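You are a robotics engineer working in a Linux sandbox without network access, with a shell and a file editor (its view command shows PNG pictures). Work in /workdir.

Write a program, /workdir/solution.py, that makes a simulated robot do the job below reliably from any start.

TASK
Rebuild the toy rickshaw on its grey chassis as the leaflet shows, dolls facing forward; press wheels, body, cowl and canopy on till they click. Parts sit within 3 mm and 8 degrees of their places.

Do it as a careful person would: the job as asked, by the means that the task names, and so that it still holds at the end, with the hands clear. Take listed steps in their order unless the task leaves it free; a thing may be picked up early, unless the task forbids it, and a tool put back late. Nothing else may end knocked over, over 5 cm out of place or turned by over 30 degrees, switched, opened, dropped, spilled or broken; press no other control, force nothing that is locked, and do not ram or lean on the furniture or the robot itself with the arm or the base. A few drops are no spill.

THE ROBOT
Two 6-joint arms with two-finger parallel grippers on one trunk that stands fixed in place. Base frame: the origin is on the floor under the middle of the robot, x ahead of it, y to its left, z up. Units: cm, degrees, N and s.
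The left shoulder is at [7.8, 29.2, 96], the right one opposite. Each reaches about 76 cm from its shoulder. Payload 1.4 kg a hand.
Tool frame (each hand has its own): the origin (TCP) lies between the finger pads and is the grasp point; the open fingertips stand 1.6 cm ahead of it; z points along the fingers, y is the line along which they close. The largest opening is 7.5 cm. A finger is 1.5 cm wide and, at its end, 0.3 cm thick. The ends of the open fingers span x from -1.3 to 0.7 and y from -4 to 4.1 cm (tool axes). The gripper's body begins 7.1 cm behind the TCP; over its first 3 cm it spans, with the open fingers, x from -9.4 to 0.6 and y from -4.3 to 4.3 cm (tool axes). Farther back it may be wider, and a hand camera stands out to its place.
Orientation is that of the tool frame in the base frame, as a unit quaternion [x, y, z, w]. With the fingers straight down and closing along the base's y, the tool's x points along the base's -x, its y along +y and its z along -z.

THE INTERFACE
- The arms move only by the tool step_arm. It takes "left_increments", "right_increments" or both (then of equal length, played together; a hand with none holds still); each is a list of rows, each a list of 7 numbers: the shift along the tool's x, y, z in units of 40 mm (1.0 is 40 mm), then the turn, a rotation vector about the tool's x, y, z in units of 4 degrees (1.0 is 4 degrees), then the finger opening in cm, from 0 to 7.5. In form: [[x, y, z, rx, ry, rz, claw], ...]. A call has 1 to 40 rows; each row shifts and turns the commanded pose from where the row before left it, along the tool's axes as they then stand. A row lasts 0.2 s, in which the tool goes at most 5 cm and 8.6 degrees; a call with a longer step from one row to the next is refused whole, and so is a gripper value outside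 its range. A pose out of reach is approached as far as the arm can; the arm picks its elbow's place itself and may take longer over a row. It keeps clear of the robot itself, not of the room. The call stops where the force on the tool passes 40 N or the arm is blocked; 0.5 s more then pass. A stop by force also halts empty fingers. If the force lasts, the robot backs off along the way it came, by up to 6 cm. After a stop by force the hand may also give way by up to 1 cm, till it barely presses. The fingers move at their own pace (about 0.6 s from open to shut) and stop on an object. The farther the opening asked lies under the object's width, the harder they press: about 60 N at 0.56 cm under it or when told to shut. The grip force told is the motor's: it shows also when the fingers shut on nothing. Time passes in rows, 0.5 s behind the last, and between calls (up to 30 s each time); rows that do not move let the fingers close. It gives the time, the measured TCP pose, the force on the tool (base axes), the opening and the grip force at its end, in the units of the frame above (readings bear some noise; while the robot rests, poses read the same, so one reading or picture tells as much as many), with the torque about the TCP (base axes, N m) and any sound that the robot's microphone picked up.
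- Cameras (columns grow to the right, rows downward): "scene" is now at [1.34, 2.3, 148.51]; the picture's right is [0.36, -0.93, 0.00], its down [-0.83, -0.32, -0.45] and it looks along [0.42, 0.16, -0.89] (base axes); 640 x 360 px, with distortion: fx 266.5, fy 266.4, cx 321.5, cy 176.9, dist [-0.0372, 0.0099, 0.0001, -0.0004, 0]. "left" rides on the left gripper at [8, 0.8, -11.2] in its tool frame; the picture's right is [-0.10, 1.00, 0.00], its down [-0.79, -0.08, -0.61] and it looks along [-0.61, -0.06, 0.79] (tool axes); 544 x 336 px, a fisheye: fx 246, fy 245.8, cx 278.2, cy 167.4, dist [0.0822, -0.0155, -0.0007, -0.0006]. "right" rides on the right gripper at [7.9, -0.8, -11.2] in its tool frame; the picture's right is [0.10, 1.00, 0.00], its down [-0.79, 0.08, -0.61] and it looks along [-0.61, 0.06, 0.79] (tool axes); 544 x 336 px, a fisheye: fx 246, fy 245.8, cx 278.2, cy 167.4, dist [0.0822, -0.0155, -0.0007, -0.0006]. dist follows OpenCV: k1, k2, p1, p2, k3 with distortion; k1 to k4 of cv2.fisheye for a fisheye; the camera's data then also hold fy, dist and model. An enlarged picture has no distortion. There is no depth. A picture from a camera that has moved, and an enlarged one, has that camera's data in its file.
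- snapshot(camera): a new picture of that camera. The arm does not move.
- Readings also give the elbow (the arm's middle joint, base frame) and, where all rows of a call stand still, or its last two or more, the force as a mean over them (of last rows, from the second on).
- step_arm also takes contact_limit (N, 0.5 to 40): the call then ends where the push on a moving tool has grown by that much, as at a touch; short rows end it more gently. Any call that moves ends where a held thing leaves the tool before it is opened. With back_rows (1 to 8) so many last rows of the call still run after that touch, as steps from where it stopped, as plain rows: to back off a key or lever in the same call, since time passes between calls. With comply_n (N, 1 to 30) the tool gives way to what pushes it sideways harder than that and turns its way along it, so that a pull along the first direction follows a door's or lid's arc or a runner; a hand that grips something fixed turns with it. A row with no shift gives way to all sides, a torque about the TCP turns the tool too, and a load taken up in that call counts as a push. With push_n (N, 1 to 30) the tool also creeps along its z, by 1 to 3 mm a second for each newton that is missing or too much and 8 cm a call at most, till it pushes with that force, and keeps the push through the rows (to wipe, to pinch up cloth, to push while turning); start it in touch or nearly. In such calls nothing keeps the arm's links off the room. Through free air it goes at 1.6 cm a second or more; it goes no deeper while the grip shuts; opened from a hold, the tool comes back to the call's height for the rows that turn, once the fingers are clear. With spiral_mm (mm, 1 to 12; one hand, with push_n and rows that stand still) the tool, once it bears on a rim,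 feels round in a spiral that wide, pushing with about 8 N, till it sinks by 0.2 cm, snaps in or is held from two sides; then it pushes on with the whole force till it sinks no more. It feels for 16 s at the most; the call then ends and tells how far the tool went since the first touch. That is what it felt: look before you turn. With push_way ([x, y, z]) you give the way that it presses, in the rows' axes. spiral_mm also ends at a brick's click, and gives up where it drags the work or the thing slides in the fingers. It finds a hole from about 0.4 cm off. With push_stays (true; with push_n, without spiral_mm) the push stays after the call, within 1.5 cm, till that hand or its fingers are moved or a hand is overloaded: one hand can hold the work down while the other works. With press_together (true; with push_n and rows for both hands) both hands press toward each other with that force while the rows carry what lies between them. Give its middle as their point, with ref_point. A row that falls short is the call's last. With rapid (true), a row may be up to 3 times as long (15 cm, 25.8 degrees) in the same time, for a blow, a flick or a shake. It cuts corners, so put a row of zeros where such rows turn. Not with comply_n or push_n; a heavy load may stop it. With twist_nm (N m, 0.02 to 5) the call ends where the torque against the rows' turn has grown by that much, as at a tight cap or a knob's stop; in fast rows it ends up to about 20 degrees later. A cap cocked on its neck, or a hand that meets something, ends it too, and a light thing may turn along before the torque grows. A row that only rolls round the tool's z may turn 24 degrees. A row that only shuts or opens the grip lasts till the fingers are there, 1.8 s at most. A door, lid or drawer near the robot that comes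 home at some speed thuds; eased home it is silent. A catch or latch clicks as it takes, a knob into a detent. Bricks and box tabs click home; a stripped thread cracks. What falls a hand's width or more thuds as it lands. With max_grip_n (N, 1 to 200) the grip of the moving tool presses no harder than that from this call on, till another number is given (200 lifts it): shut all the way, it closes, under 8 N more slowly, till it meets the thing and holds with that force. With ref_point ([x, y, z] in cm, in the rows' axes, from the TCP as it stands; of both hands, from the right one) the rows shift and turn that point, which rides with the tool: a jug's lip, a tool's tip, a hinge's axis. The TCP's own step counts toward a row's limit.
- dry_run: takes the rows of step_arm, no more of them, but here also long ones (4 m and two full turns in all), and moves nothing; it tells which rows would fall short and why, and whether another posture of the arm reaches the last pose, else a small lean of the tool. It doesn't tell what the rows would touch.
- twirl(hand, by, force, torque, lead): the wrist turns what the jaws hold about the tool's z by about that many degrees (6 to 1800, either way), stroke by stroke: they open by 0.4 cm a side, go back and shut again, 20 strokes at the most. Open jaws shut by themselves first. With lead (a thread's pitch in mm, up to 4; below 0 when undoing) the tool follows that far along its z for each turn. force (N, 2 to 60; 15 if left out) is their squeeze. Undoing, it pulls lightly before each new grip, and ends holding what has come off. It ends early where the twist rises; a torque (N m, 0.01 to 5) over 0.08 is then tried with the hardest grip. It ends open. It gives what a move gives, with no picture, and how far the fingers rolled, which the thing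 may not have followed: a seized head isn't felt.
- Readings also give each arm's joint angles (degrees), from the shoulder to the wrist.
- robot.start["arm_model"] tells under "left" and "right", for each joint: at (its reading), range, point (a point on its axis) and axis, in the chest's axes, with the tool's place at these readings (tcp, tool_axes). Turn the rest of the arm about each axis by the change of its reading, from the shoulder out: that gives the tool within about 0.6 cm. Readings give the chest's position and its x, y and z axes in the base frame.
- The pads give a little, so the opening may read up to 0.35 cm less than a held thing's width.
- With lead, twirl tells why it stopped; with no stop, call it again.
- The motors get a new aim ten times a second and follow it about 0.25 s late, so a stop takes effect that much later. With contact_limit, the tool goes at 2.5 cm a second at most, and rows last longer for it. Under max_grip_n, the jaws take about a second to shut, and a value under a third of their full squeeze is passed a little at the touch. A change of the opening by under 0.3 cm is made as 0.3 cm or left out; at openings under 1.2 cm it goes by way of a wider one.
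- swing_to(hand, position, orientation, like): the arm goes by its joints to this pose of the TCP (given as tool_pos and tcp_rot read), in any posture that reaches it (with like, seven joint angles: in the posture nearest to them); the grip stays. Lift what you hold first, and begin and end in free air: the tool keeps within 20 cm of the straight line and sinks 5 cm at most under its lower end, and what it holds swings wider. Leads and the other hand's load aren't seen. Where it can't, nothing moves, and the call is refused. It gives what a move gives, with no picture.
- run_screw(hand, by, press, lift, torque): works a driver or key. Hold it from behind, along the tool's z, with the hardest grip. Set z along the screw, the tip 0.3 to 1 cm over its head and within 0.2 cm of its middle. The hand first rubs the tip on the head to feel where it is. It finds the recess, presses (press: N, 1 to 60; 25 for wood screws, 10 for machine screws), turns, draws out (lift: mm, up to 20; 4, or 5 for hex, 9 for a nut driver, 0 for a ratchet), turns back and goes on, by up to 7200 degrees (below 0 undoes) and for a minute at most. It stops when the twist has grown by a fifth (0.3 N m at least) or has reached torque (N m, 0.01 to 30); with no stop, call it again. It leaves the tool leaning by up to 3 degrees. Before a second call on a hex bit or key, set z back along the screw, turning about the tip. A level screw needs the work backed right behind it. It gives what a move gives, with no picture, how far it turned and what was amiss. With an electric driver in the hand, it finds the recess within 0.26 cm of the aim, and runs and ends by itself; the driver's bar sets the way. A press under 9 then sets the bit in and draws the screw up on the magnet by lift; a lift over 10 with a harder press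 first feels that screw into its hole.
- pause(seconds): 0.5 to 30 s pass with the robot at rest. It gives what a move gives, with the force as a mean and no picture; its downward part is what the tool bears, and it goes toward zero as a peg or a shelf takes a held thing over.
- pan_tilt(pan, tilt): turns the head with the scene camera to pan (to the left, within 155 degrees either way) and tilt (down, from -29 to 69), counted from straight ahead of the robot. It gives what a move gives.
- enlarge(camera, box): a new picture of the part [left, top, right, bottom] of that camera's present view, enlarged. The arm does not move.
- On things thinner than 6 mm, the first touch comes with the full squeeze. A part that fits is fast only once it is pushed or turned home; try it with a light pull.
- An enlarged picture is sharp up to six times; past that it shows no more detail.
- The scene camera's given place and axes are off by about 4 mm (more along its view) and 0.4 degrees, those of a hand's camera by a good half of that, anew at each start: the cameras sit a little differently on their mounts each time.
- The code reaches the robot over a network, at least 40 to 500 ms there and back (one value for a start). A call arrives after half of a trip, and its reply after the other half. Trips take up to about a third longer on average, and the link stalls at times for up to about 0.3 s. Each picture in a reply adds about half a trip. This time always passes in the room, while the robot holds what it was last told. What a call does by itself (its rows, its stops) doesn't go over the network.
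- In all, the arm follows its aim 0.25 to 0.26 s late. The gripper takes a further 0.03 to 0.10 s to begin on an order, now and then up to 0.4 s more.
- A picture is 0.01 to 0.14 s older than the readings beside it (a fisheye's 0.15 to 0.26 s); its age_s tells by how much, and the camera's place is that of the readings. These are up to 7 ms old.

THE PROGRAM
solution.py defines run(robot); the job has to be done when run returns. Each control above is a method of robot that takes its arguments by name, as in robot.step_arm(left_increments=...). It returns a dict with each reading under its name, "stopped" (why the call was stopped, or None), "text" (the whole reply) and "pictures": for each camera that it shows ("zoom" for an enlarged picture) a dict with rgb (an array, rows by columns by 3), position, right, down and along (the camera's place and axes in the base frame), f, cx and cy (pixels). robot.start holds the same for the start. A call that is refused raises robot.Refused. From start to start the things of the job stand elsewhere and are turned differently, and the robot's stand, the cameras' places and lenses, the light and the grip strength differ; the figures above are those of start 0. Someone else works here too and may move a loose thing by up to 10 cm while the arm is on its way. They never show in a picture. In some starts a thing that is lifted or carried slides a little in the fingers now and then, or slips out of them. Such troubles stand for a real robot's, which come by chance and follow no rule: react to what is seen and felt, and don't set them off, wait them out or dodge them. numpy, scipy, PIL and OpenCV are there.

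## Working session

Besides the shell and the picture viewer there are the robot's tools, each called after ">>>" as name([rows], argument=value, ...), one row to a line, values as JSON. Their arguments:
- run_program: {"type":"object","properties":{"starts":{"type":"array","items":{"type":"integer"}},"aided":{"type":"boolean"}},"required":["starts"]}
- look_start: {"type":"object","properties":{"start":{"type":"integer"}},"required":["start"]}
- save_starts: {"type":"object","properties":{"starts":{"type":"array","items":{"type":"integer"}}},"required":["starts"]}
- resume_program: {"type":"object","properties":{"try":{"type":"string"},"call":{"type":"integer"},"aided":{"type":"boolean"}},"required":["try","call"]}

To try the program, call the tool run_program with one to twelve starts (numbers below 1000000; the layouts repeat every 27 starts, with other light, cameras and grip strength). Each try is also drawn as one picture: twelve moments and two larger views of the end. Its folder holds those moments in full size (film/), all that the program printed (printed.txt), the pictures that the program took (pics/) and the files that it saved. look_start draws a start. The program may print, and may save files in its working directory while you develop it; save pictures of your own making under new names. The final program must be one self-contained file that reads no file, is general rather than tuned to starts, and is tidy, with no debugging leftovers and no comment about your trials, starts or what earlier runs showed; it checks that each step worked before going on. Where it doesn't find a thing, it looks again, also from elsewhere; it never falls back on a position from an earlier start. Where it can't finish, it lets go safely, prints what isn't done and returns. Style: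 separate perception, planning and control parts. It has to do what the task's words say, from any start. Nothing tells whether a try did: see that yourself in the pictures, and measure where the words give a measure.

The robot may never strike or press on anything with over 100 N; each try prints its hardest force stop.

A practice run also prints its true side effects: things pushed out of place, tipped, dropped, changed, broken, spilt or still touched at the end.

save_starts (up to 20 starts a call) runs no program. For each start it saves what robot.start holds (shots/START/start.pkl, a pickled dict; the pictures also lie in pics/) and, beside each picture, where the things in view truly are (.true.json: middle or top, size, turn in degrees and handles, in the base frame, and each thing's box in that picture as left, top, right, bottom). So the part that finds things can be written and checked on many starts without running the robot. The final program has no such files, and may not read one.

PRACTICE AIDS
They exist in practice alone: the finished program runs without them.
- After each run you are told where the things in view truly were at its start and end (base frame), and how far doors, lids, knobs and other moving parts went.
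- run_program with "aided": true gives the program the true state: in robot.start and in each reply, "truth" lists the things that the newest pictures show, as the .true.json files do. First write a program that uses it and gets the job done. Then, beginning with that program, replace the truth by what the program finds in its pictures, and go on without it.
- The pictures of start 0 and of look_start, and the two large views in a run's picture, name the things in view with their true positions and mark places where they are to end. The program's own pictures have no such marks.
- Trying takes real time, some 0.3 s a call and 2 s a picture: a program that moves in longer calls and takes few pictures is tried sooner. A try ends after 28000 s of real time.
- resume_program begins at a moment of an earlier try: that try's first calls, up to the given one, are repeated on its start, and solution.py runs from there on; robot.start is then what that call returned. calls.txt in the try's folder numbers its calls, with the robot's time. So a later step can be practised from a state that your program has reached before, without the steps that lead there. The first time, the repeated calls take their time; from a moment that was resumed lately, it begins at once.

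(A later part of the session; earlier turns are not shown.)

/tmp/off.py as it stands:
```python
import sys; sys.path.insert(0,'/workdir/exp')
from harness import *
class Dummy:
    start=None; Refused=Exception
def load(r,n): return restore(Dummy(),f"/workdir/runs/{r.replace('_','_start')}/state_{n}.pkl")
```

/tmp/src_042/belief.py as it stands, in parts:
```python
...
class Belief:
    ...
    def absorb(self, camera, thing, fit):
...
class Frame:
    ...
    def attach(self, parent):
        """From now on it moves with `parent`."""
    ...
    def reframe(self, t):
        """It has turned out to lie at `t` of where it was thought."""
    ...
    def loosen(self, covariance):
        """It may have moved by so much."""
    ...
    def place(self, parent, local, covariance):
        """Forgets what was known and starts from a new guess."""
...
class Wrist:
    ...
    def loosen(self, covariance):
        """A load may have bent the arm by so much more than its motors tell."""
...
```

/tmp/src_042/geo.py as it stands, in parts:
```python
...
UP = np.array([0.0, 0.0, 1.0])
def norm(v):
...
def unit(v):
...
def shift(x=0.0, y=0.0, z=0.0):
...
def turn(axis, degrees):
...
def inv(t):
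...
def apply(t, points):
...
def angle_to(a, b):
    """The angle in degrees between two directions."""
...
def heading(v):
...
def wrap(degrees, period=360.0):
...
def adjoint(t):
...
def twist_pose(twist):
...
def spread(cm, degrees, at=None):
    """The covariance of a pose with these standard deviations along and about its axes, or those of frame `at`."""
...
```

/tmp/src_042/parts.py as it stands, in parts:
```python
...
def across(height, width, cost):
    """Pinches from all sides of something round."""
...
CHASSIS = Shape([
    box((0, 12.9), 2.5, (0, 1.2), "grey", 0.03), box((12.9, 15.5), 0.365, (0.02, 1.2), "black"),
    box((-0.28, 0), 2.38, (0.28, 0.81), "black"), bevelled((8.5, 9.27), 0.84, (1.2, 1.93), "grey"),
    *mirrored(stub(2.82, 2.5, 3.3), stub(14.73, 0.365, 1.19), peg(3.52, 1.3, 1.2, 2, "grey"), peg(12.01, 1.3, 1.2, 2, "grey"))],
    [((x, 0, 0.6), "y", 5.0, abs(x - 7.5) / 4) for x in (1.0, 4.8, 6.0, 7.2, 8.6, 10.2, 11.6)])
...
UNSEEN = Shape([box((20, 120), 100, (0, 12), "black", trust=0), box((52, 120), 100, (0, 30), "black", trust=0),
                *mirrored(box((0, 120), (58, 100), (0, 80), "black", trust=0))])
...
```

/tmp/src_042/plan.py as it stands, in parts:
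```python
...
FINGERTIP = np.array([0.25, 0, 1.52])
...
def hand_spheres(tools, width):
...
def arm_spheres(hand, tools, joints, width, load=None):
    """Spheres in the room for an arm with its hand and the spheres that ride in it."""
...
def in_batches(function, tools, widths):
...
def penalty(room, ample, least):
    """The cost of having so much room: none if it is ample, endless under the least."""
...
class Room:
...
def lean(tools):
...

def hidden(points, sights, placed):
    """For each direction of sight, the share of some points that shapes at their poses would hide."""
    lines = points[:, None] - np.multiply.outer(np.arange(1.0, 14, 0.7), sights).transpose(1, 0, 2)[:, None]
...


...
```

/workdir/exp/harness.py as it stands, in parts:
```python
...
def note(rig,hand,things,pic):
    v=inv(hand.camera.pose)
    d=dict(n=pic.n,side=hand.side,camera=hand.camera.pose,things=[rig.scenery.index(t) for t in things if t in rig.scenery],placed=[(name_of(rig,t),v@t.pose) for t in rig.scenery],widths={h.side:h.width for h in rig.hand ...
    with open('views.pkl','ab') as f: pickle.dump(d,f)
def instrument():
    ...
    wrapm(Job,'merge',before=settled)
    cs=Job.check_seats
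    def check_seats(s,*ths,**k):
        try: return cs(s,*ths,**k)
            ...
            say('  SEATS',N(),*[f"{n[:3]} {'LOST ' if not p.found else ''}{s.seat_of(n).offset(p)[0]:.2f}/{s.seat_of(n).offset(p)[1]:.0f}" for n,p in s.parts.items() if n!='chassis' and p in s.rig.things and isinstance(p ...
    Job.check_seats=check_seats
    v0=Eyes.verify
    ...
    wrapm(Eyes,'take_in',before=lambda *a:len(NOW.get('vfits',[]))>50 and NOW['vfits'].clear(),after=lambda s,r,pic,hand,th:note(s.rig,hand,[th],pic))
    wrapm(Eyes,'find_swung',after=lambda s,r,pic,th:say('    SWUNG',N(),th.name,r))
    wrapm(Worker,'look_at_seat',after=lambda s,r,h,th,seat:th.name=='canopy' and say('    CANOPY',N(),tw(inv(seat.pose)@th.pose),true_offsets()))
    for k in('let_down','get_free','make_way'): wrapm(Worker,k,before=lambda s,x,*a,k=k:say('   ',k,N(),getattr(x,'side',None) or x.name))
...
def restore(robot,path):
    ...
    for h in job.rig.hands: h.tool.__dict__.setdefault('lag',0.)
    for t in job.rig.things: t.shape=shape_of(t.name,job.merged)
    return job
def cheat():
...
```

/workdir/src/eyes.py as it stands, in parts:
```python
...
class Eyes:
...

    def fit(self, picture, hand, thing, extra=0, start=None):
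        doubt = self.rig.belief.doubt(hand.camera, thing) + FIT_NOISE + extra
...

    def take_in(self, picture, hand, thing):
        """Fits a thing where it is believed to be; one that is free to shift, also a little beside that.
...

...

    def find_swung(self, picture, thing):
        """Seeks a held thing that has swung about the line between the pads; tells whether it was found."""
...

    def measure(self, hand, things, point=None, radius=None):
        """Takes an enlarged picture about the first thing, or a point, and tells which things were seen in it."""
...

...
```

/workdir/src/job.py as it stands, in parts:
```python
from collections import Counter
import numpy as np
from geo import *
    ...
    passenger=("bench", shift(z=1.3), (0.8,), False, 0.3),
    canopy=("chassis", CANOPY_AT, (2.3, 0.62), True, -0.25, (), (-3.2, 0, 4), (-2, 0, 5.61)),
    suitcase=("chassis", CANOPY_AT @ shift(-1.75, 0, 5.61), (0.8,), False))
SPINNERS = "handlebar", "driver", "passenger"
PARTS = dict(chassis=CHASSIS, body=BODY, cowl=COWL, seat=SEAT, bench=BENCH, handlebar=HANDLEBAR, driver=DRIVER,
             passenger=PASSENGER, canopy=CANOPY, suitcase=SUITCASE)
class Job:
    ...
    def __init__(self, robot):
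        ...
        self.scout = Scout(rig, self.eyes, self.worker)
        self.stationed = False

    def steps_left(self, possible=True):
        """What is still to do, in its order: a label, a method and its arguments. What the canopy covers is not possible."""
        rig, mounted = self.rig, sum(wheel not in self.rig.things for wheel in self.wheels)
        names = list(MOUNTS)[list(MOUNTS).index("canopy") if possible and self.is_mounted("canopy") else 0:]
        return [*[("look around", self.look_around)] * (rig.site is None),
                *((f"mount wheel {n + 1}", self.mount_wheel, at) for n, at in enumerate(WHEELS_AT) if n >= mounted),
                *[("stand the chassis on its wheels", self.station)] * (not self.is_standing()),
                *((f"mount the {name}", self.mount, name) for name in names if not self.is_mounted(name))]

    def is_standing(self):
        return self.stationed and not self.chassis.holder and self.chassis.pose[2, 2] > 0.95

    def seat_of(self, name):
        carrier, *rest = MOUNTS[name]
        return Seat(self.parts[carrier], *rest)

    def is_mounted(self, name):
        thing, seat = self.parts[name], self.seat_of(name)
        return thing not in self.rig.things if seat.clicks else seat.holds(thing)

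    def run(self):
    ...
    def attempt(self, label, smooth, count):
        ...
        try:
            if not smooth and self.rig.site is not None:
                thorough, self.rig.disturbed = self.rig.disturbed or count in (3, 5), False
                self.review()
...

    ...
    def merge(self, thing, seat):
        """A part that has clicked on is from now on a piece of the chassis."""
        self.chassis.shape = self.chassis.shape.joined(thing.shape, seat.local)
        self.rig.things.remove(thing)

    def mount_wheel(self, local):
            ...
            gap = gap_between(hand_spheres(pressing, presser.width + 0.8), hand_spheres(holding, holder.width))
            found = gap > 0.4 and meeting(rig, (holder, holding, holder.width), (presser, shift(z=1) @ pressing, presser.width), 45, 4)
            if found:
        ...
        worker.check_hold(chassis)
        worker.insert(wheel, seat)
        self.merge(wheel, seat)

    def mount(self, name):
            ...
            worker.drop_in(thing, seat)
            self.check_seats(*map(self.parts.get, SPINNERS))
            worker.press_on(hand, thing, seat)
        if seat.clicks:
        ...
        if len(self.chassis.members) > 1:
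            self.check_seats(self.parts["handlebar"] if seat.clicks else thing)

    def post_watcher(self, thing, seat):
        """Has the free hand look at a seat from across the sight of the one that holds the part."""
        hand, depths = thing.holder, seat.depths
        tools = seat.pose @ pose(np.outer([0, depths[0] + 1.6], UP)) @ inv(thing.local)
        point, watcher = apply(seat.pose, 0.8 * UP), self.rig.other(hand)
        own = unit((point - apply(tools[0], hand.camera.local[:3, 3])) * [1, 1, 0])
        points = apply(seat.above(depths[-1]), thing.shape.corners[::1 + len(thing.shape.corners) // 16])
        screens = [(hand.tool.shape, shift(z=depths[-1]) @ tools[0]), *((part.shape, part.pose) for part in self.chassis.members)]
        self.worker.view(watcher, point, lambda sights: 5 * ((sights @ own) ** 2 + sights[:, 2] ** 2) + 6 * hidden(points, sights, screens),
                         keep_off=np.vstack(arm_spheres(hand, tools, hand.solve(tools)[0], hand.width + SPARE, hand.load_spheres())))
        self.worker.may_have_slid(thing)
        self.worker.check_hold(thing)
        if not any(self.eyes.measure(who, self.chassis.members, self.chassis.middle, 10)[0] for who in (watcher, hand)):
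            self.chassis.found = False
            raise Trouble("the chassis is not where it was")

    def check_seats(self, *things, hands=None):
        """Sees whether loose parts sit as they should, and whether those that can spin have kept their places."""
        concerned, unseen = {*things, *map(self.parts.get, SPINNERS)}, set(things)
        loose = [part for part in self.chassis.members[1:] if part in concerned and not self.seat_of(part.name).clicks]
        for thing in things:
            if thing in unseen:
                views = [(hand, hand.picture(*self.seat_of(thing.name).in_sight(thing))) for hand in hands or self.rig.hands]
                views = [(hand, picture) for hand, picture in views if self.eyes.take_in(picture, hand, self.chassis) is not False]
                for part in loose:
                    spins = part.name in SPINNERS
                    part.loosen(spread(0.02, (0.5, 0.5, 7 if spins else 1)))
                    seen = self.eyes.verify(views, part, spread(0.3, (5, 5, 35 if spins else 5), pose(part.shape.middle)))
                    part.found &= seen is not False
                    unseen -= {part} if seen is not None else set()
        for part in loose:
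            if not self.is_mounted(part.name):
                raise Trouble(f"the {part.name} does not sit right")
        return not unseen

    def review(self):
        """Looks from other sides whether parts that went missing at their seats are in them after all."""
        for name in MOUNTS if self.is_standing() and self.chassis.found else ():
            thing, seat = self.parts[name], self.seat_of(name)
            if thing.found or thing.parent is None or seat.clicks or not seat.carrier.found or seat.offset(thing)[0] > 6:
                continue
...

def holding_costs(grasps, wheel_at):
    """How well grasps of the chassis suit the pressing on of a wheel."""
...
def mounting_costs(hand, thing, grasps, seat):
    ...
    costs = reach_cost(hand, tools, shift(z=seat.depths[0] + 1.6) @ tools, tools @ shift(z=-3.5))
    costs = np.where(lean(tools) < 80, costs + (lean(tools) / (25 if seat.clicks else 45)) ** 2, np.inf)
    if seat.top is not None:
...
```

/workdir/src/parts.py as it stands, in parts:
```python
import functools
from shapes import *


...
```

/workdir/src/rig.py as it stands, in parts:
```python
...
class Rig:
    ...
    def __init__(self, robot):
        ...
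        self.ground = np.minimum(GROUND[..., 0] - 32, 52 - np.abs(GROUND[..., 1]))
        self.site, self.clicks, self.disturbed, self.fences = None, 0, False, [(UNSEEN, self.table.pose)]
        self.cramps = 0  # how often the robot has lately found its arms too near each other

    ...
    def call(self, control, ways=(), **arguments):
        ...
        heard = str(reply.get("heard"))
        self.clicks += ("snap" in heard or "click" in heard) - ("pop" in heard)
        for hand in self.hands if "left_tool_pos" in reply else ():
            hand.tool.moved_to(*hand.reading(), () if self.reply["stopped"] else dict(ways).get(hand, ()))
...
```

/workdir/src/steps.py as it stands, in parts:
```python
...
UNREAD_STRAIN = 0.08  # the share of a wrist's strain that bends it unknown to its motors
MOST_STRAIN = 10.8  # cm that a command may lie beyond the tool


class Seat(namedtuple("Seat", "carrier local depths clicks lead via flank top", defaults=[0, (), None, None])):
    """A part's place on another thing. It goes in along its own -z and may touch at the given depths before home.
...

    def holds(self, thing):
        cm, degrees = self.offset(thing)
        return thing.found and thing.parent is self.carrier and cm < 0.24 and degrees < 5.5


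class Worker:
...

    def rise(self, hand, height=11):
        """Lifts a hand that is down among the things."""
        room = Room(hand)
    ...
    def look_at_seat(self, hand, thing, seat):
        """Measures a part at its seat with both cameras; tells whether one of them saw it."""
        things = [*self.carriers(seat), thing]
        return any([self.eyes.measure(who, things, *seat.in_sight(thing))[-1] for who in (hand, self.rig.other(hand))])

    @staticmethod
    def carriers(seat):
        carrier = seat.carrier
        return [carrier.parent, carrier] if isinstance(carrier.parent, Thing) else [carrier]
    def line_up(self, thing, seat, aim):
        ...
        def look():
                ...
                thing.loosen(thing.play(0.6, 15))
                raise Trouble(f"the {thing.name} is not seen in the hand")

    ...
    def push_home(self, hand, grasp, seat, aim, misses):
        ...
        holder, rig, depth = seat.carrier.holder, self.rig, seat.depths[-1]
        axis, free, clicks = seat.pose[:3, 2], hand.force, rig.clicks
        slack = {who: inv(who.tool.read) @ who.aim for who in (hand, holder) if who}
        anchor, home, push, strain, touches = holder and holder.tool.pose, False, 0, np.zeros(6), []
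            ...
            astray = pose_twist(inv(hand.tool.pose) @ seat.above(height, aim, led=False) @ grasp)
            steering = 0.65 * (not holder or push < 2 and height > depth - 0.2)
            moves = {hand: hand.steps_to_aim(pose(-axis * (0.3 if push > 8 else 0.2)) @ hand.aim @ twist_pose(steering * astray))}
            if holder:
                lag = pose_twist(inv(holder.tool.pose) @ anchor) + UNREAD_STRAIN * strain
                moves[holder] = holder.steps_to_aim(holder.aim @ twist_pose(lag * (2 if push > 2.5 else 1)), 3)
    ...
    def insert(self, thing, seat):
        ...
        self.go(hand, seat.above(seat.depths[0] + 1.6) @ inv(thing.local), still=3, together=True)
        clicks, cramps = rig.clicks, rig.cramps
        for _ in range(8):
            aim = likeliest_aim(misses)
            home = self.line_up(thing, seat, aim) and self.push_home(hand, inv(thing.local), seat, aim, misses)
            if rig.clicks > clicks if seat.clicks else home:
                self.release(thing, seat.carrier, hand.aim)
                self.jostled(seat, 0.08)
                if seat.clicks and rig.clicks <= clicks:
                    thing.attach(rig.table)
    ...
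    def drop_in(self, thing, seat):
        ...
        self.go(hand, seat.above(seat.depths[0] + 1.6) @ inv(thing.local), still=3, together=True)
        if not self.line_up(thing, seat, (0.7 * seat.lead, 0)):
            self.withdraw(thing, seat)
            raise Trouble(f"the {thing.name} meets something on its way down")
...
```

View /tmp/a.png

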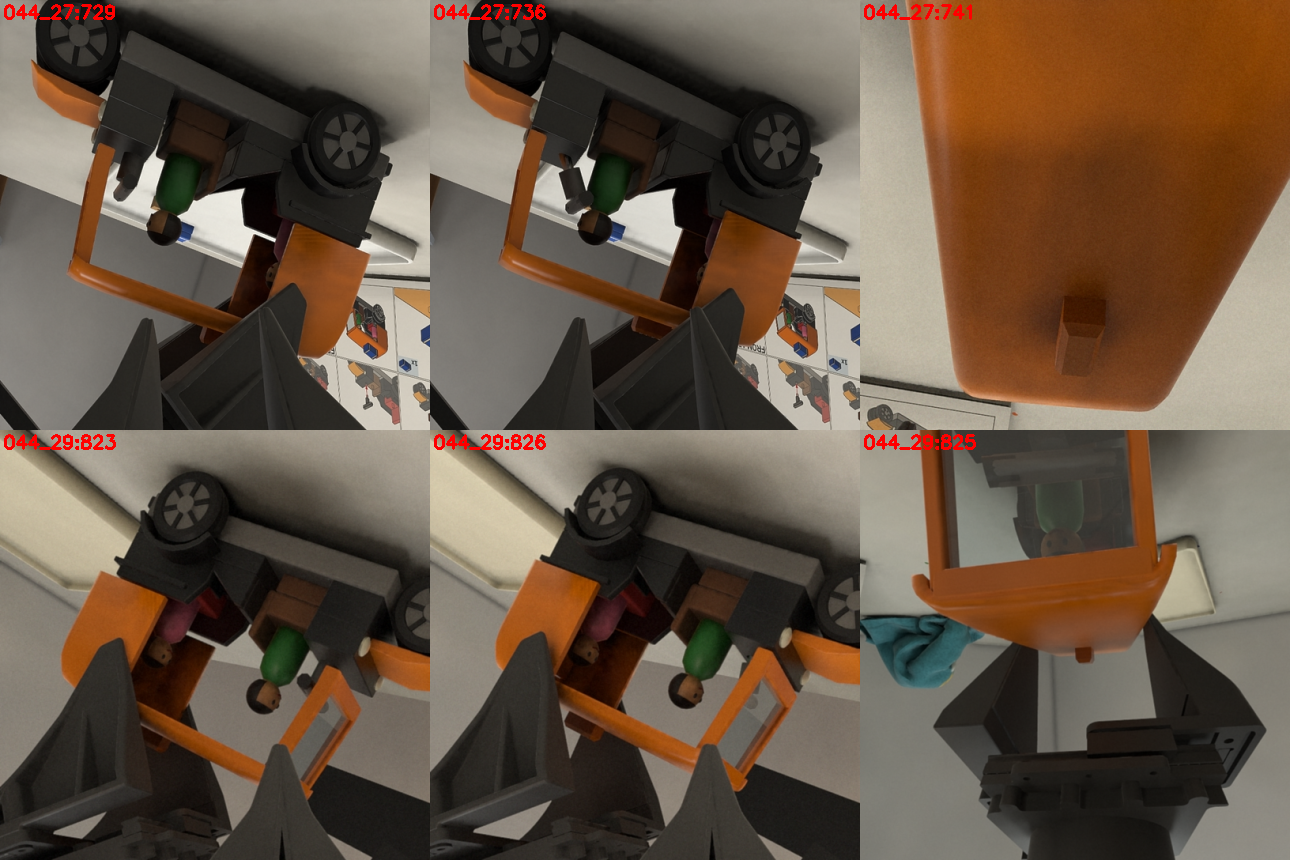

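```bash
cd /workdir; python exp/m.py 4 330 044_30:464 044_30:465 044_30:467 044_30:468 2>&1 | tail -2; python - <<'E'
exec(open('/tmp/off.py').read())
V=[]
with open('/workdir/runs/044_start30/views.pkl','rb') as f:
    while True:
        try: V.append(pickle.load(f))
        except EOFError: break
for n in (438,439,440,464,465):
    v=[x for x in V if x['n']==n]
    if v: print(n,[(t['name'],t['centre'],t['yaw'],t['tilt']) for t in v[0]['truth'] if NAMES.get(t['name']) in('chassis','wheel','body')])
E
```

```text
440 [('rickshaw chassis', [45.2, 8.9, 76.0], -80.0, 0), ('rickshaw wheel', [45.5, 1.8, 75.7], 100.0, 90), ('rickshaw wheel', [47.4, 2.1, 75.7], 100.0, 90), ('rickshaw wheel', [41.3, 13.0, 75.7], -80.0, 90), ('rickshaw wheel', [47.4, 14.1, 75.7], 100.0, 90), ('rear body', [44.5, 13.0, 78.6], -80.0, 0)]
464 [('rickshaw chassis', [44.1, 9.1, 77.1], -81.0, 3), ('rickshaw wheel', [44.2, 2.0, 76.7], 99.0, 87), ('rickshaw wheel', [46.1, 2.3, 76.6], 101.0, 93), ('rickshaw wheel', [39.9, 12.4, 75.7], -62.0, 92), ('rickshaw wheel', [46.3, 14.3, 76.7], 101.0, 93), ('rear body', [43.5, 13.2, 78.9], -80.0, 3)]
465 [('rickshaw chassis', [44.1, 9.1, 77.1], -81.0, 3), ('rickshaw wheel', [44.2, 2.0, 76.7], 99.0, 87), ('rickshaw wheel', [46.1, 2.3, 76.6], 101.0, 93), ('rickshaw wheel', [39.9, 12.4, 75.7], -62.0, 92), ('rickshaw wheel', [46.3, 14.3, 76.7], 101.0, 93), ('rear body', [43.5, 13.2, 78.9], -80.0, 3)]
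```

View /tmp/a.png

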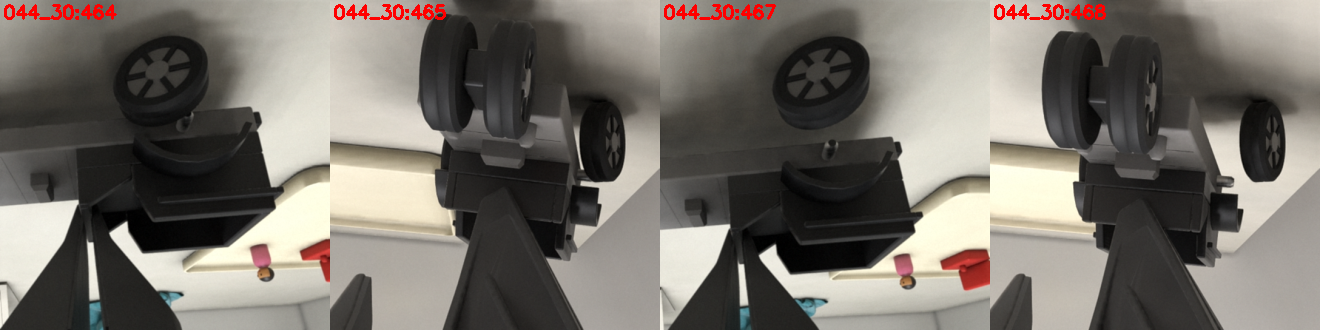

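```bash
cd /workdir; cp -r src /tmp/src_044; for r in runs/04[24]_start*; do echo -n "${r: -2}: "; grep "SEATS" $r/log.txt | grep "TRUE.*pas" | sed -E 's/.*TRUE.*dri( \[[^]]*\])? (y-?[0-9]+).*pas( \[[^]]*\])? (y-?[0-9]+).*/\2,\4/' | tr '\n' ' '; echo; done
python - <<'E'
exec(open('/tmp/sub.py').read())
S='/workdir/src/steps.py'
sub(S,
('''MOST_STRAIN = 10.8  # cm that a command may lie beyond the tool
''','''MOST_STRAIN = 10.8  # cm that a command may lie beyond the tool
YIELDING = 0.05  # cm by which a pressing hand gives way in one step for each newton from the side
NOSE_DOWN = turn("y", 2.1)  # how a part is held to be let go over its seat, so that its front hardly falls
'''),
('''    def holds(self, thing):
        cm, degrees = self.offset(thing)
        return thing.found and thing.parent is self.carrier and cm < 0.24 and degrees < 5.5
''','''    def spin(self, thing):
        """By how many degrees a thing is turned about this place's axis."""
        return wrap(heading((inv(self.pose) @ thing.pose)[:3, 0]), 360 / thing.shape.alike)

    def bears(self, thing):
        """Whether a thing stands in this place, however it is turned about its axis."""
        upright = angle_to(self.pose[:3, 2], thing.pose[:3, 2]) < 5.5
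        return thing.found and thing.parent is self.carrier and self.offset(thing)[0] < 0.24 and upright

    def holds(self, thing):
        return self.bears(thing) and self.offset(thing)[1] < 5.5
'''),
('''    def rise(self, hand, height=11):
''','''    def watch(self, hand, tools, point, points, screens):
        """Has the other hand look at a point from across the sight of one that is to work there at some poses,
        and so that screens hide few of some points."""
        own = unit((point - apply(tools[0], hand.camera.local[:3, 3])) * [1, 1, 0])
        self.view(self.rig.other(hand), point, lambda sights: 5 * ((sights @ own) ** 2 + sights[:, 2] ** 2) + 6 * hidden(points, sights, screens),
                  keep_off=np.vstack(arm_spheres(hand, tools, hand.solve(tools)[0], hand.width + SPARE, hand.load_spheres())))

    def rise(self, hand, height=11):
'''),
('''        """Measures a part at its seat with both cameras; tells whether one of them saw it."""
        things = [*self.carriers(seat), thing]
        return any([self.eyes.measure(who, things, *seat.in_sight(thing))[-1] for who in (hand, self.rig.other(hand))])
''','''        """Measures a part at its seat with both cameras; tells whether one of them saw it.
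        If both miss the vehicle, that is lost."""
        things = [*self.carriers(seat), thing]
        seen = [self.eyes.measure(who, things, *seat.in_sight(thing)) for who in (hand, self.rig.other(hand))]
        self.rig.disturbed |= all(each[0] is False for each in seen)
        return any(each[-1] for each in seen)
'''.replace('''
        If both miss the vehicle, that is lost.''','').replace('''        self.rig.disturbed |= all(each[0] is False for each in seen)
''','').replace('''return any(each[-1] for each in seen)''','''return any(each[-1] for each in seen) and not all(each[0] is False for each in seen)''').replace('saw it."""','saw it, and the vehicle is there."""')),
('''                raise Trouble(f"the {thing.name} is not seen in the hand")''','''                raise Trouble(f"the {thing.name} is not seen at its place")'''),
('''        axis, free, clicks = seat.pose[:3, 2], hand.force, rig.clicks
''','''        axis, free, clicks, across = seat.pose[:3, 2], hand.force, rig.clicks, np.zeros(3)
'''),
('''            steering = 0.65 * (not holder or push < 2 and height > depth - 0.2)
            moves = {hand: hand.steps_to_aim(pose(-axis * (0.3 if push > 8 else 0.2)) @ hand.aim @ twist_pose(steering * astray))}
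''','''            steering = 1.2 if across.any() else 0.65 * (not holder or push < 2 and height > depth - 0.2)
            advance = (0.3 if push > 8 else 0.2) / (1 + across @ across / 12)
            moves = {hand: hand.steps_to_aim(pose(YIELDING * across - advance * axis) @ hand.aim @ twist_pose(steering * astray))}
'''),
('''            if holder:
                height, strain = height''','''            across = (hand.force - free - push * axis) * (seat.clicks and not holder and push > 3)
            if holder:
                height, strain = height'''),
('''        if not self.line_up(thing, seat, (0.7 * seat.lead, 0)):
''','''        if not self.line_up(thing, seat._replace(local=seat.local @ NOSE_DOWN), (0.4 * seat.lead, 0)):
'''),
)
open(S,'a').write('''
    def straighten(self, thing, seat, ends):
        """Turns a thing that stands askew in its seat, by pushing on one of its ends with the shut fingertips."""
        spin = seat.spin(thing)
        ways = -np.radians(spin) * np.cross(UP, ends) @ thing.pose[:3, :3].T
        options = [(*poke(hand, thing, end, way), hand, way) for hand in self.rig.hands if hand.load is None
                   for end, way in zip(apply(thing.pose, ends), ways)]
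        cost, tool, hand, way = min(options, key=lambda option: option[0])
        if not np.isfinite(cost):
            raise Trouble(f"the {thing.name} can't be reached")
        start, hand.claw, pushed = inv(seat.pose) @ tool, 0, 0
        self.go(hand, tool @ shift(z=-4), still=1)
        screens = [(other.shape, other.pose) for other in seat.carrier.members if other is not thing] + [(hand.tool.shape, tool)]
        self.watch(hand, np.array([tool, tool @ shift(z=-4)]), thing.middle, apply(thing.pose, thing.shape.skin[::8, :3]), screens)
        self.look_at_seat(hand, thing, seat)
        free = hand.creep(seat.pose @ start @ shift(z=-1.5), 0.2) and self.look_at_seat(hand, thing, seat) and hand.creep(seat.pose @ start, 0.1)
        while free and pushed < 1 + 0.7 / norm(way):
            thing.loosen(spread(0.02, (0.5, 0.5, 5)))
            if not self.look_at_seat(hand, thing, seat) or seat.spin(thing) * np.sign(spin) < 2.5:
                break
            pushed += 0.75 * seat.spin(thing) / spin
            hand.move(pose(pushed * way) @ seat.pose @ start, cm=0.1, still=2)
        hand.move(seat.pose @ start, cm=0.3, still=1)
        self.back_off(hand, 4)
''')
P='/workdir/src/plan.py'
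sub(P,('''def hidden(points, sights, placed):
''','''def poke(hand, thing, point, way):
    """The best pose, after its cost, for the shut fingers to stand just before a point of a thing and push it by a way."""
    along, room = unit(way), Room(hand, [thing], alone=True)
    axes = (SIGHTS[np.abs(SIGHTS[:, :3, 2] @ along) < 0.5] @ turn("z", np.arange(0, 360, 30))[:, None]).reshape(-1, 4, 4)
    tools = pose(point - np.outer(np.arange(0.7, 1.7, 0.1), along))[:, None] @ axes @ shift(*0.45 * UP - FINGERTIP)
    clear = np.array([thing.shape.gap(thing.pose, hand_spheres(each, 0.0)) > 0.25 for each in tools])
    tools = tools[clear.argmax(0), np.arange(len(axes))]
    stages = tools, pose(way + 0.3 * along) @ tools, tools @ shift(z=-2), tools @ shift(z=-4)
    costs = np.where(clear.any(0), reach_cost(hand, *stages) + 4 * (tools[:, :3, 2] @ along) ** 2 + 3 * room.is_blind(tools), np.inf)
    open_ = np.flatnonzero(np.isfinite(costs))
    costs[open_] += 2 * penalty(np.min([in_batches(room.gaps, stage[open_], 0.0) for stage in stages], 0), 0.8, 0.15)
    return costs.min(), tools[costs.argmin()]


def hidden(points, sights, placed):
'''))
E=('/workdir/src/eyes.py')
between(E,'    def fit(self','    def take_in','''    def fit(self, picture, hand, thing, extra=0, start=None, move=np.eye(4)):
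        lever = adjoint(inv(move))
        doubt = lever @ self.rig.belief.doubt(hand.camera, thing) @ lever.T + FIT_NOISE + extra
        problem = picture, thing.shape, inv(hand.camera.pose) @ thing.pose @ move, doubt, self.others(hand, thing)
        return best_fit(*problem) if start is None else Fit(*problem, start, 0.06)

''')
between(E,'    def find_swung','    def measure','''    def find_moved(self, views, thing, moves, play):
        """Seeks a thing that has made one of some moves, within some play; tells whether it was found."""
        trials = [[self.fit(picture, hand, thing, play, move=move) for hand, picture in views] for move in moves]
        extents, agreements = np.transpose([[(fit.extent, fit.agreement) for fit in fits] for fits in trials])
        extents, agreed = extents.sum(0) + 0.1, (extents * agreements).sum(0)
        best = np.argmax((agreed - len(views)) / extents)
        if agreed[best] < 0.68 * extents[best] or extents[best] < 3 * len(views):
            return False
        thing.reframe(moves[best])
        thing.loosen(play)
        for (hand, _), fit in zip(views, trials[best]):
            self.rig.belief.absorb(hand.camera, thing, fit)
        return True

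    def find_swung(self, picture, thing):
        """Seeks a held thing that has swung about the line between the pads; tells whether it was found."""
        pivot = inv(thing.local) @ shift(z=1)
        return self.find_moved([(thing.holder, picture)], thing, pivot @ turn("y", np.arange(-90, 91, 10)) @ inv(pivot), thing.play(0.3, 6))

''')
E
sed -n 86,117p src/geo.py
```

```text
10: y-4,y-1 y-4,y-1 y-4,y-1 y-3,y0 
11: y0,y1 y0,y0 y-1,y0 y-1,y0 
t5: y0,y1 y0,y1 y0,y1 y0,y1 
t7: y-1,y2 y-1,y2 y-1,y2 y-1,y2 
t8: y0,y1 y-1,y0 y-1,y0 y-1,y0 
t9: y0,y0 y0,y0 y0,y0 y0,y0 
27: y0,y0 y0,y0 y-1,y0 y-1,y0 y-1,y0 
28: y1,y0 y1,y0 y1,y0 y1,y0 
29: y1,y-1 y2,y0 y2,y0 y2,y1 y2,y1 y2,y1 y2,y-1 y2,y-1 
30: 
31: y1,y1 y0,y0 y0,y1 y0,y1 
33: y0,y-1 y0,y-1 y0,y-1 y0,y-1 
def heading(v):
    return np.degrees(np.arctan2(v[..., 1], v[..., 0]))


def wrap(degrees, period=360.0):
    return (degrees + period / 2) % period - period / 2


def orthonormal(matrix):
    u, _, v = np.linalg.svd(matrix)
    return u @ v


def adjoint(t):
    matrix = np.zeros((6, 6))
    matrix[:3, :3] = matrix[3:, 3:] = t[:3, :3]
    matrix[:3, 3:] = skew(t[:3, 3]) @ t[:3, :3]
    return matrix


def twist_pose(twist):
    return pose(twist[:3], rot(twist[3:]))


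def pose_twist(t):
    return np.r_[t[:3, 3], rotvec(t)]


def spread(cm, degrees, at=None):
    """The covariance of a pose with these standard deviations along and about its axes, or those of frame `at`."""
    covariance = np.diag(np.r_[np.broadcast_to(cm, 3), np.radians(np.broadcast_to(degrees, 3))] ** 2)
    return covariance if at is None else adjoint(at) @ covariance @ adjoint(at).T
```

```bash
cd /workdir; python - <<'E'
exec(open('/tmp/sub.py').read())
J='/workdir/src/job.py'
sub(J,
('canopy=("chassis", CANOPY_AT, (2.3, 0.62), True','canopy=("chassis", CANOPY_AT, (2.3, 0.43), True'),
('''SPINNERS = "handlebar", "driver", "passenger"
''','''UNSTEADY = "handlebar", "driver", "passenger"  # the parts that a jolt may move
BAR_ENDS = np.array([(0, y, 1.51) for y in (-1.3, 1.3)])
BAR_LEANINGS = np.array([  # how the handlebar can hang in its hole
    turn("z", azimuth) @ shift(-0.2, 0, 0.021 * tilt - 1) @ turn("y", tilt) @ shift(z=0.9) @ turn("z", spin - azimuth)
    for tilt in (12, 25, 38) for azimuth in range(0, 360, 45) for spin in (-30, 0, 30)])
'''),
('''        self.stationed = False

''','''        self.stationed, self.pieces = False, {}

'''),
('''        self.chassis.shape = self.chassis.shape.joined(thing.shape, seat.local)
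        self.rig.things.remove(thing)
''','''        self.pieces[thing], self.chassis.shape = seat.local, self.chassis.shape.joined(thing.shape, seat.local)
        self.rig.things.remove(thing)

    def recount(self):
        """Looks from some sides whether all pieces are still on the chassis; one that is not is a loose part again."""
        rig, eyes, chassis, sums = self.rig, self.eyes, self.chassis, np.zeros((len(self.pieces), 2))
        for hand in [hand for hand in rig.hands if hand is not chassis.holder] * 2:
            picture = self.scout.peer(hand, chassis) and hand.picture(chassis.middle, 10)
            if picture and (eyes.take_in(picture, hand, chassis) or eyes.find_moved(
                    [(hand, picture)], chassis, turn("x", np.arange(-12, 13, 6)), spread(0.5, 3, pose(chassis.shape.middle)))):
                sums += [eyes.rate(picture, hand, piece.shape, chassis.pose @ local) for piece, local in self.pieces.items()]
        rig.pops, ratings = 0, (sums[:, 0] + 2) / (sums[:, 1] + 2)
        if ratings.min() < 0.5:
            piece = list(self.pieces)[ratings.argmin()]
            piece.place(chassis, self.pieces.pop(piece), spread(2, 20))
            piece.attach(rig.table)
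            piece.found = False
            rig.things.append(piece)
            chassis.shape = functools.reduce(lambda whole, other: whole.joined(other.shape, self.pieces[other]), self.pieces, CHASSIS)
            raise Trouble(f"the {piece.name} has come off")
'''),
('''        try:
            if not smooth and''','''        try:
            if self.rig.pops and self.pieces and self.chassis.found:
                self.recount()
            if not smooth and'''),
('''        worker.insert(wheel, seat)
        self.merge(wheel, seat)
''','''        pops = rig.pops
        worker.insert(wheel, seat)
        rig.pops = pops
        self.merge(wheel, seat)
'''),
('''            found = gap > 0.4 and meeting(rig,''','''            clear = chassis.shape.gap(inv(local @ spin), hand_spheres(pressing, presser.width + TIGHT)) > -0.03
            found = clear and gap > 0.4 and meeting(rig,'''),
('''            self.check_seats(*map(self.parts.get, SPINNERS))
''','''            self.check_seat(self.parts["handlebar"], [self.rig.other(hand)])
'''),
('''            self.check_seats(self.parts["handlebar"] if seat.clicks else thing)
''','''            self.check_seat(self.parts["handlebar"] if seat.clicks else thing, self.rig.hands)

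    def straighten(self, thing):
        self.worker.straighten(thing, self.seat_of(thing.name), BAR_ENDS)
        self.check_seat(thing, self.rig.hands)
'''),
('''(lean(tools) / (25 if seat.clicks else 45)) ** 2''','''(lean(tools) / (45 if not seat.clicks else 25 if seat.top else 12)) ** 2'''),
('from collections import Counter\n','import functools\nfrom collections import Counter\n'),
)
between(J,'    def steps_left','    def is_standing','''    def steps_left(self, possible=True):
        """What is still to do, in its order: a label, a method and its arguments.
        It is not possible to mount what the canopy covers, nor a wheel on a laden vehicle."""
        covered = list(MOUNTS)[:list(MOUNTS).index("canopy")] if possible and self.is_mounted("canopy") else []
        steps = [("look around", self.look_around)] * (self.rig.site is None)
        for n, at in enumerate([] if covered or possible and self.chassis.members[1:] else WHEELS_AT):
            steps += [(f"mount wheel {n + 1}", self.mount_wheel, at)] * all(norm((at - local)[:3, 3]) > 0.1 for local in self.pieces.values())
        steps += [("stand the chassis on its wheels", self.station)] * (not self.is_standing())
        for name in MOUNTS:
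            if self.is_askew(name):
                steps.append((f"straighten the {name}", self.straighten, self.parts[name]))
            elif not (self.is_mounted(name) or name in covered):
                steps.append((f"mount the {name}", self.mount, name))
        return steps

''')
sub(J,('''        return thing not in self.rig.things if seat.clicks else seat.holds(thing)
''','''        return thing in self.pieces if seat.clicks else seat.holds(thing)

    def is_askew(self, name):
        return name == "handlebar" and self.seat_of(name).bears(self.parts[name]) and not self.is_mounted(name)
'''))
between(J,'    def post_watcher','def holding_costs','''    def post_watcher(self, thing, seat):
        """Has the free hand look at the seat of a held part, and measures both."""
        hand, depths = thing.holder, seat.depths
        tools = seat.pose @ pose(np.outer([0, depths[0] + 1.6], UP)) @ inv(thing.local)
        points = apply(seat.above(depths[-1]), thing.shape.corners[::1 + len(thing.shape.corners) // 16])
        screens = [(hand.tool.shape, shift(z=depths[-1]) @ tools[0]), *((part.shape, part.pose) for part in self.chassis.members)]
        self.worker.watch(hand, tools, apply(seat.pose, 0.8 * UP), points, screens)
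        self.worker.may_have_slid(thing)
        self.worker.check_hold(thing)
        if not any(self.eyes.measure(who, self.chassis.members, self.chassis.middle, 10)[0] for who in (self.rig.other(hand), hand)):
            self.chassis.found = False
            raise Trouble("the chassis is not where it was")

    def views_of(self, thing, hands):
        """The pictures that some hands take of a part's seat, as far as the vehicle is not missed in them."""
        views = [(hand, hand.picture(*self.seat_of(thing.name).in_sight(thing))) for hand in hands]
        return [(hand, picture) for hand, picture in views if self.eyes.take_in(picture, hand, self.chassis) is not False]

    def verify(self, part, views, spins):
        """Whether a loose part is at its seat; None if the views don't show it."""
        part.loosen(spread(0.02, (0.5, 0.5, 7 if spins else 1)))
        seen = self.eyes.verify(views, part, spread(0.3, (5, 5, 35 if spins else 5), pose(part.shape.middle)))
        part.found &= seen is not False
        return seen

    def check_seat(self, thing, roamers):
        """Sees whether a loose part sits as it should, and whether the unsteady ones have kept their places.
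        If it is hidden, some hands may roam to see it."""
        others = [part for part in self.chassis.members if part.name in UNSTEADY and part is not thing]
        views = self.views_of(thing, self.rig.hands)
        seen = self.verify(thing, views, thing.name in UNSTEADY)
        for part in others:
            self.verify(part, views, part.name == "handlebar")
        for hand in [hand for hand in roamers if hand.load is None] * 2:
            if seen is None and self.scout.peer(hand, thing):
                seen = self.verify(thing, self.views_of(thing, [hand]), thing.name == "handlebar")
        for part in (thing, *others):
            if not (self.is_mounted(part.name) or self.is_askew(part.name)):
                raise Trouble(f"the {part.name} does not sit right")

    def review(self):
        """Looks from other sides whether parts that went missing at their seats are in them after all, or lean there."""
        for name in MOUNTS if self.is_standing() and self.chassis.found else ():
            thing, seat = self.parts[name], self.seat_of(name)
            if thing.found or thing.parent is None or seat.clicks or not seat.carrier.found or seat.offset(thing)[0] > 6:
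                continue
            thing.place(seat.carrier, seat.local, spread(0.04, (0.7, 0.7, 5)))
            thing.found = True
            views = self.views_of(thing, [hand for hand in self.rig.hands if self.scout.peer(hand, thing)])
            thing.found = bool(self.verify(thing, views, name in UNSTEADY))
            if name == "handlebar" and views and not (self.is_mounted(name) or self.is_askew(name)):
                thing.place(seat.carrier, seat.local, spread(0.04, 0.7))
                thing.found = self.eyes.find_moved(views, thing, BAR_LEANINGS, spread(0.12, (7, 7, 12)))


''')
R='/workdir/src/rig.py'
sub(R,('''        self.clicks += ("snap" in heard or "click" in heard) - ("pop" in heard)
''','''        self.clicks += "snap" in heard or "click" in heard
        self.pops += "pop" in heard
'''),('''        self.site, self.clicks, self.disturbed, self.fences = None, 0, False, [(UNSEEN, self.table.pose)]
''','''        self.site, self.disturbed, self.fences = None, False, [(UNSEEN, self.table.pose)]
        self.clicks = self.pops = 0  # how often parts were heard to go on and to come off
'''))
S='/workdir/src/steps.py'
sub(S,('''        clicks, cramps = rig.clicks, rig.cramps
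        for _ in range(8):''','''        clicks, pops, cramps = rig.clicks, rig.pops, rig.cramps

        def has_clicked():
            """Only against the other hand can the part itself be pulled off again."""
            return rig.clicks - clicks > (rig.pops - pops) * bool(seat.carrier.holder)

        for _ in range(8):'''),
('if rig.clicks > clicks if seat.clicks else home:','if has_clicked() if seat.clicks else home:'),
('if seat.clicks and rig.clicks <= clicks:','if seat.clicks and not has_clicked():'))
E='/workdir/src/eyes.py'
sub(E,('''    def find_moved(''','''    def rate(self, picture, hand, shape, t):
        """How much of the outline of a shape at a pose a picture shows, and how much it should."""
        outline = Outline(picture, shape, inv(hand.camera.pose) @ t, self.others(hand, None))
        return outline.weight.sum() * np.array([outline.search(4).agreement(), 1]) if len(outline) > 5 else np.zeros(2)

    def find_moved('''))
H='/workdir/exp/harness.py'
sub(H,('''    cs=Job.check_seats
    def check_seats(s,*ths,**k):''','''    cs=Job.check_seat
    def check_seats(s,*ths,**k):'''),('Job.check_seats=check_seats','Job.check_seat=check_seats'),
("""    wrapm(Eyes,'find_swung',after=lambda s,r,pic,th:say('    SWUNG',N(),th.name,r))
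""","""    wrapm(Eyes,'find_moved',after=lambda s,r,v,th,*a:say('    MOVED',N(),th.name,r,tw(inv(NOW['job'].chassis.pose)@th.pose@pose(th.shape.middle)),true_offsets()))
    wrapm(Eyes,'rate',after=lambda s,r,*a:say('    rate',N(),r))
    wrapm(Worker,'look_at_seat',after=lambda s,r,h,th,seat:th.name=='handlebar' and not th.holder and say('    BAR',N(),r,round(seat.spin(th),1),'tip',apply(inv(seat.pose)@h.tool.pose,FINGERTIP),true_offsets()))
"""),
("    for t in job.rig.things: t.shape=shape_of(t.name,job.merged)\n","""    job.rig.__dict__.setdefault('pops',0)
    if 'pieces' not in job.__dict__:
        W=[w for w in job.wheels if w not in job.rig.things]; job.pieces={(W.pop() if n=='wheel' else job.parts[n]):l for n,l in job.merged}
    job.merged=[(t.name,l) for t,l in job.pieces.items()]
    for t in [*job.rig.things,*job.pieces]: t.shape=shape_of(t.name,job.merged)
"""),
("merged=list(NOW['job'].merged)","merged=[(t.name,l) for t,l in NOW['job'].pieces.items()]"))
E
cat exp/fake.py; cat exp/fk.sh; cat /tmp/dry.py
```

```text
"""kinematic stand-in for the robot: rows are followed exactly, no pictures"""
import sys,pickle,json,time
sys.path.insert(0,'/workdir/src'); sys.path.insert(0,'/workdir/exp')
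from job import *
from scipy.spatial import Delaunay
np.set_printoptions(precision=2,suppress=True,linewidth=200)
NAMES={'rickshaw chassis':'chassis','rear bench':'bench','passenger doll':'passenger','driver seat':'seat','driver doll':'driver','handlebar':'handlebar','toy suitcase':'suitcase',
 'rickshaw wheel':'wheel','rear body':'body','front cowl':'cowl','rickshaw canopy':'canopy','white parts tray':'white','cream parts tray':'cream'}
def true_pose(t,shape):
    T=shift(*t['centre'])@turn('z',t['yaw'])
    if t['tilt']>60: T=T@turn('y',90)
    return T@shift(*-shape.middle)
def layout(s):
    T={}
    for c in ('left','right','scene'):
        for t in json.load(open(f'/workdir/shots/{s}/pics/000_{c}.true.json'))['things']: T[(t['name'],tuple(t['centre']))]=t
    T=list(T.values()); names=[t['name'] for t in T]; Z=list(layout(0)) if s else T
    def rel(a,b):
        A,B=[[t for t in Z if t['name']==n][0] for n in (a,b)]; mine=[t for t in T if t['name']==b][0]
        c=apply(shift(*mine['centre'])@turn('z',mine['yaw']-B['yaw']),np.array(A['centre'])-B['centre']); T.append(dict(A,centre=c,yaw=A['yaw']+mine['yaw']-B['yaw']))
    if 'cream parts tray' not in names: rel('cream parts tray','rear body')
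    if 'white parts tray' not in names: rel('white parts tray','front cowl')
    if names.count('rickshaw wheel')<4:
        T=[t for t in T if t['name']!='rickshaw wheel']; B=[t for t in Z if t['name']=='rear body'][0]; mine=[t for t in T if t['name']=='rear body'][0]
        for A in Z:
            if A['name']=='rickshaw wheel': T.append(dict(A,centre=apply(shift(*mine['centre'])@turn('z',mine['yaw']-B['yaw']),np.array(A['centre'])-B['centre'])))
    if 'handlebar' not in names: rel('handlebar','front cowl')
    return T
def inform(job,truth,cm=(.15,.15,.05),deg=(.3,.3,2),strip=12):
    rig=job.rig; wheels=list(job.wheels); trays=[]; rig.fences=[]
    for t in truth:
        n=NAMES.get(t['name'])
        if n is None: continue
        th=wheels.pop() if n=='wheel' else job.parts[n] if n in job.parts else Thing(rig,n,TRAY)
        if th.shape is TRAY: trays.append(th)
        th.place(rig.table,inv(rig.table.pose)@true_pose(t,th.shape),spread(cm,deg)); th.found=True
        if n=='white': white=th
    back=max(23.8,*[apply(inv(white.pose),p.middle)[1]+9.65+2 for p in job.parts.values() if p.found and abs(apply(inv(white.pose),p.middle)[0])<18])
    L=Thing(rig,'leaflet',LEAFLET); L.place(rig.table,shift(z=-white.local[2,3])@white.local@shift(0,back,0)@turn('z',90),spread(0,0)); L.found=True
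    for t in truth:
        if 'leaflet' in t['name']: L.place(rig.table,shift(*t['centre'][:2],0)@turn('z',t['yaw']+90),spread(0,0))
    rig.belief.tell(None,rig.table,shift(0,0,74),.02,1)
    g=GROUND
    c=np.vstack([apply(t.pose,[(a*20,b,0) for a in(-1,1) for b in(-11-strip,15)])[:,:2] for t in trays]); E=ConvexHull(c).equations
    rig.ground=np.minimum(-(g@E[:,:2].T+E[:,2]).max(-1),g[...,0]-16)
class Fake:
    def __init__(s,n):
        s.start=pickle.load(open(f'/workdir/shots/{n}/start.pkl','rb')); s.r=dict(s.start); s.Refused=KeyError; s.ch={k:Chain(s.start,k) for k in('left','right')}; s.clock=0; s.n=0; s.pics=0
        s.T={k:s.ch[k].pose(np.array(s.r[k+'_joint angles'])[JOINTS]) for k in s.ch}; s.want=0; s.push=0
    def pause(s,**a): return s.r
    def step_arm(s,**a):
        s.n+=1; s.r['heard']=None
        for k in s.ch:
            rows=a.get(k+'_increments')
            if rows:
                for r in rows:
                    assert norm(np.array(r[:3]))*4<5 and norm(np.array(r[3:6]))*4<8.6 and 0<=r[6]<=7.5
                    s.T[k]=s.T[k]@pose(np.array(r[:3])*4,rot(np.radians(r[3:6])*4))
                    l=s.ch[k].leeway(s.ch[k].inverse(s.T[k]))
                    if l<-1: print('  !! leeway',k,round(l,1),s.ch[k].inverse(s.T[k]))
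                h=[h for h in s.rig.hands if h.side==k][0]
                s.r[k+'_width']=r[6] if r[6]>0 else s.r[k+'_width'] if h.load else s.want-.09
                dt=.2*len(rows)+.6
            q=np.zeros(7); q[JOINTS]=s.ch[k].inverse(s.T[k])
            s.r.update({k+'_tool_pos':s.T[k][:3,3],k+'_tcp_rot':Rotation.from_matrix(s.T[k][:3,:3]).as_quat(),k+'_joint angles':q,k+'_contact_force':[0,0,0]})
        s.clock+=dt; s.r['stopped']=None; s.r['text']=''; return s.r
def fake_job(n,verbose=True,truth=None):
    robot=Fake(n); job=Job(robot); robot.rig=job.rig; del job.rig.things[-4:]; inform(job,truth or layout(n)); W=job.worker; job.log=[]
    def measure(hand,things,*a,**k): robot.pics+=1; return [True]*len(things)
    job.eyes.measure=measure; job.eyes.take_in=job.eyes.verify=lambda *a:True; Hand.picture=lambda *a:None; job.scout.face=lambda *a:None
    ci=W.close_in
    def close_in(thing,step): robot.want=step.width; ci(thing,step)
    W.close_in=close_in
    def push_home(h,g,seat,*a):
        h.move(seat.pose@g); job.rig.clicks+=seat.clicks; return True
    ls=W.look_at_seat
    def look_at_seat(h,th,seat):
        if not th.holder: th.local=seat.local
        return ls(h,th,seat)
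    W.look_at_seat=look_at_seat
    vw=W.view
    def view(*a,**k):
        r=vw(*a,**k); job.log+=['NOVIEW']*(not r); return r
    W.view=view
    W.push_home=push_home
    for k in('take','put','hand_over'):
        def f(thing,step,k=k,g=getattr(W,k)):
            job.log.append(f'{k[0]}{step.hand.side[0].upper()}:{thing.name}')
            if verbose: print('  ',k,thing.name,step.hand.side,'w',step.width,'at',apply(step.grasp,(0,0,1)),'z',step.grasp[:3,2],'x',step.grasp[:3,0],'' if step.place is None else step.place[:3,3])
            return g(thing,step)
        setattr(W,k,f)
    return robot,job
def why(job,th):
    rig=job.rig; G=grasps_of(th.shape); G=G._replace(pose=th.free_spin()@G.pose)
    for h in rig.hands:
        c=visit_costs(h,th.shape,G,th.pose[None])[0]; ok=np.flatnonzero(np.isfinite(c)); print(' ',h.side,'reachable',len(ok),'of',len(c))
        if not len(ok): continue
        tools=th.pose@G.pose[ok]; sp=arm_spheres(h,tools,h.solve(tools)[0],G.width[ok]+SPARE)
        gaps={o.name:o.shape.gap(o.pose,sp) for o in rig.things if o.found and o is not th}; m=np.min(list(gaps.values()),0)
        for i in np.argsort(-m)[:6]: print('    w',G.width[ok[i]],'z',tools[i,:3,2],'x',tools[i,:3,0],f'c {c[ok[i]]+G.cost[ok[i]]:.1f}',{k:round(float(v[i]),2) for k,v in gaps.items() if v[i]<.7})
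if __name__=='__main__':
    for n in map(int,sys.argv[2:]):
        t0=time.time(); robot,job=fake_job(n,sys.argv[1]=='v'); job.choose_site(); err=''
        try:
            for w in WHEELS_AT: job.mount_wheel(w)
            job.station()
            for m in MOUNTS: job.mount(m)
            job.finish()
        except Trouble as e: err='TROUBLE '+str(e)
        print(n,job.rig.site[:2,3],round(heading(job.chassis.pose[:3,0])),f'mem {__import__("resource").getrusage(0).ru_maxrss//1000} cpu {time.time()-t0:.0f} sim {robot.clock:.0f} calls {robot.n} pics {robot.pics}',' '.join(job.log),err,flush=True)
cd /workdir
(OMP_NUM_THREADS=1 python exp/fake.py q 0 1 2 3 4 5 6 7 8 > /tmp/f1.txt 2>&1 &  OMP_NUM_THREADS=1 python exp/fake.py q 9 10 11 12 13 14 15 16 > /tmp/f2.txt 2>&1; wait); cat /tmp/f1.txt /tmp/f2.txt | sed 's/tL:wheel tL:wheel tL:wheel tL:wheel/4W/; s/chassis/ch/g; s/handlebar/hb/g; s/passenger/pas/g; s/suitcase/su/g; s/canopy/can/g; s/driver/drv/g'
import sys; sys.path.insert(0,'/workdir')
import solution
class Rb:
    start={}; Refused=KeyError
    def __getattr__(s,k): 
        def f(**a): print('LIVE',k); raise SystemExit
        return f
solution.run(Rb())
```

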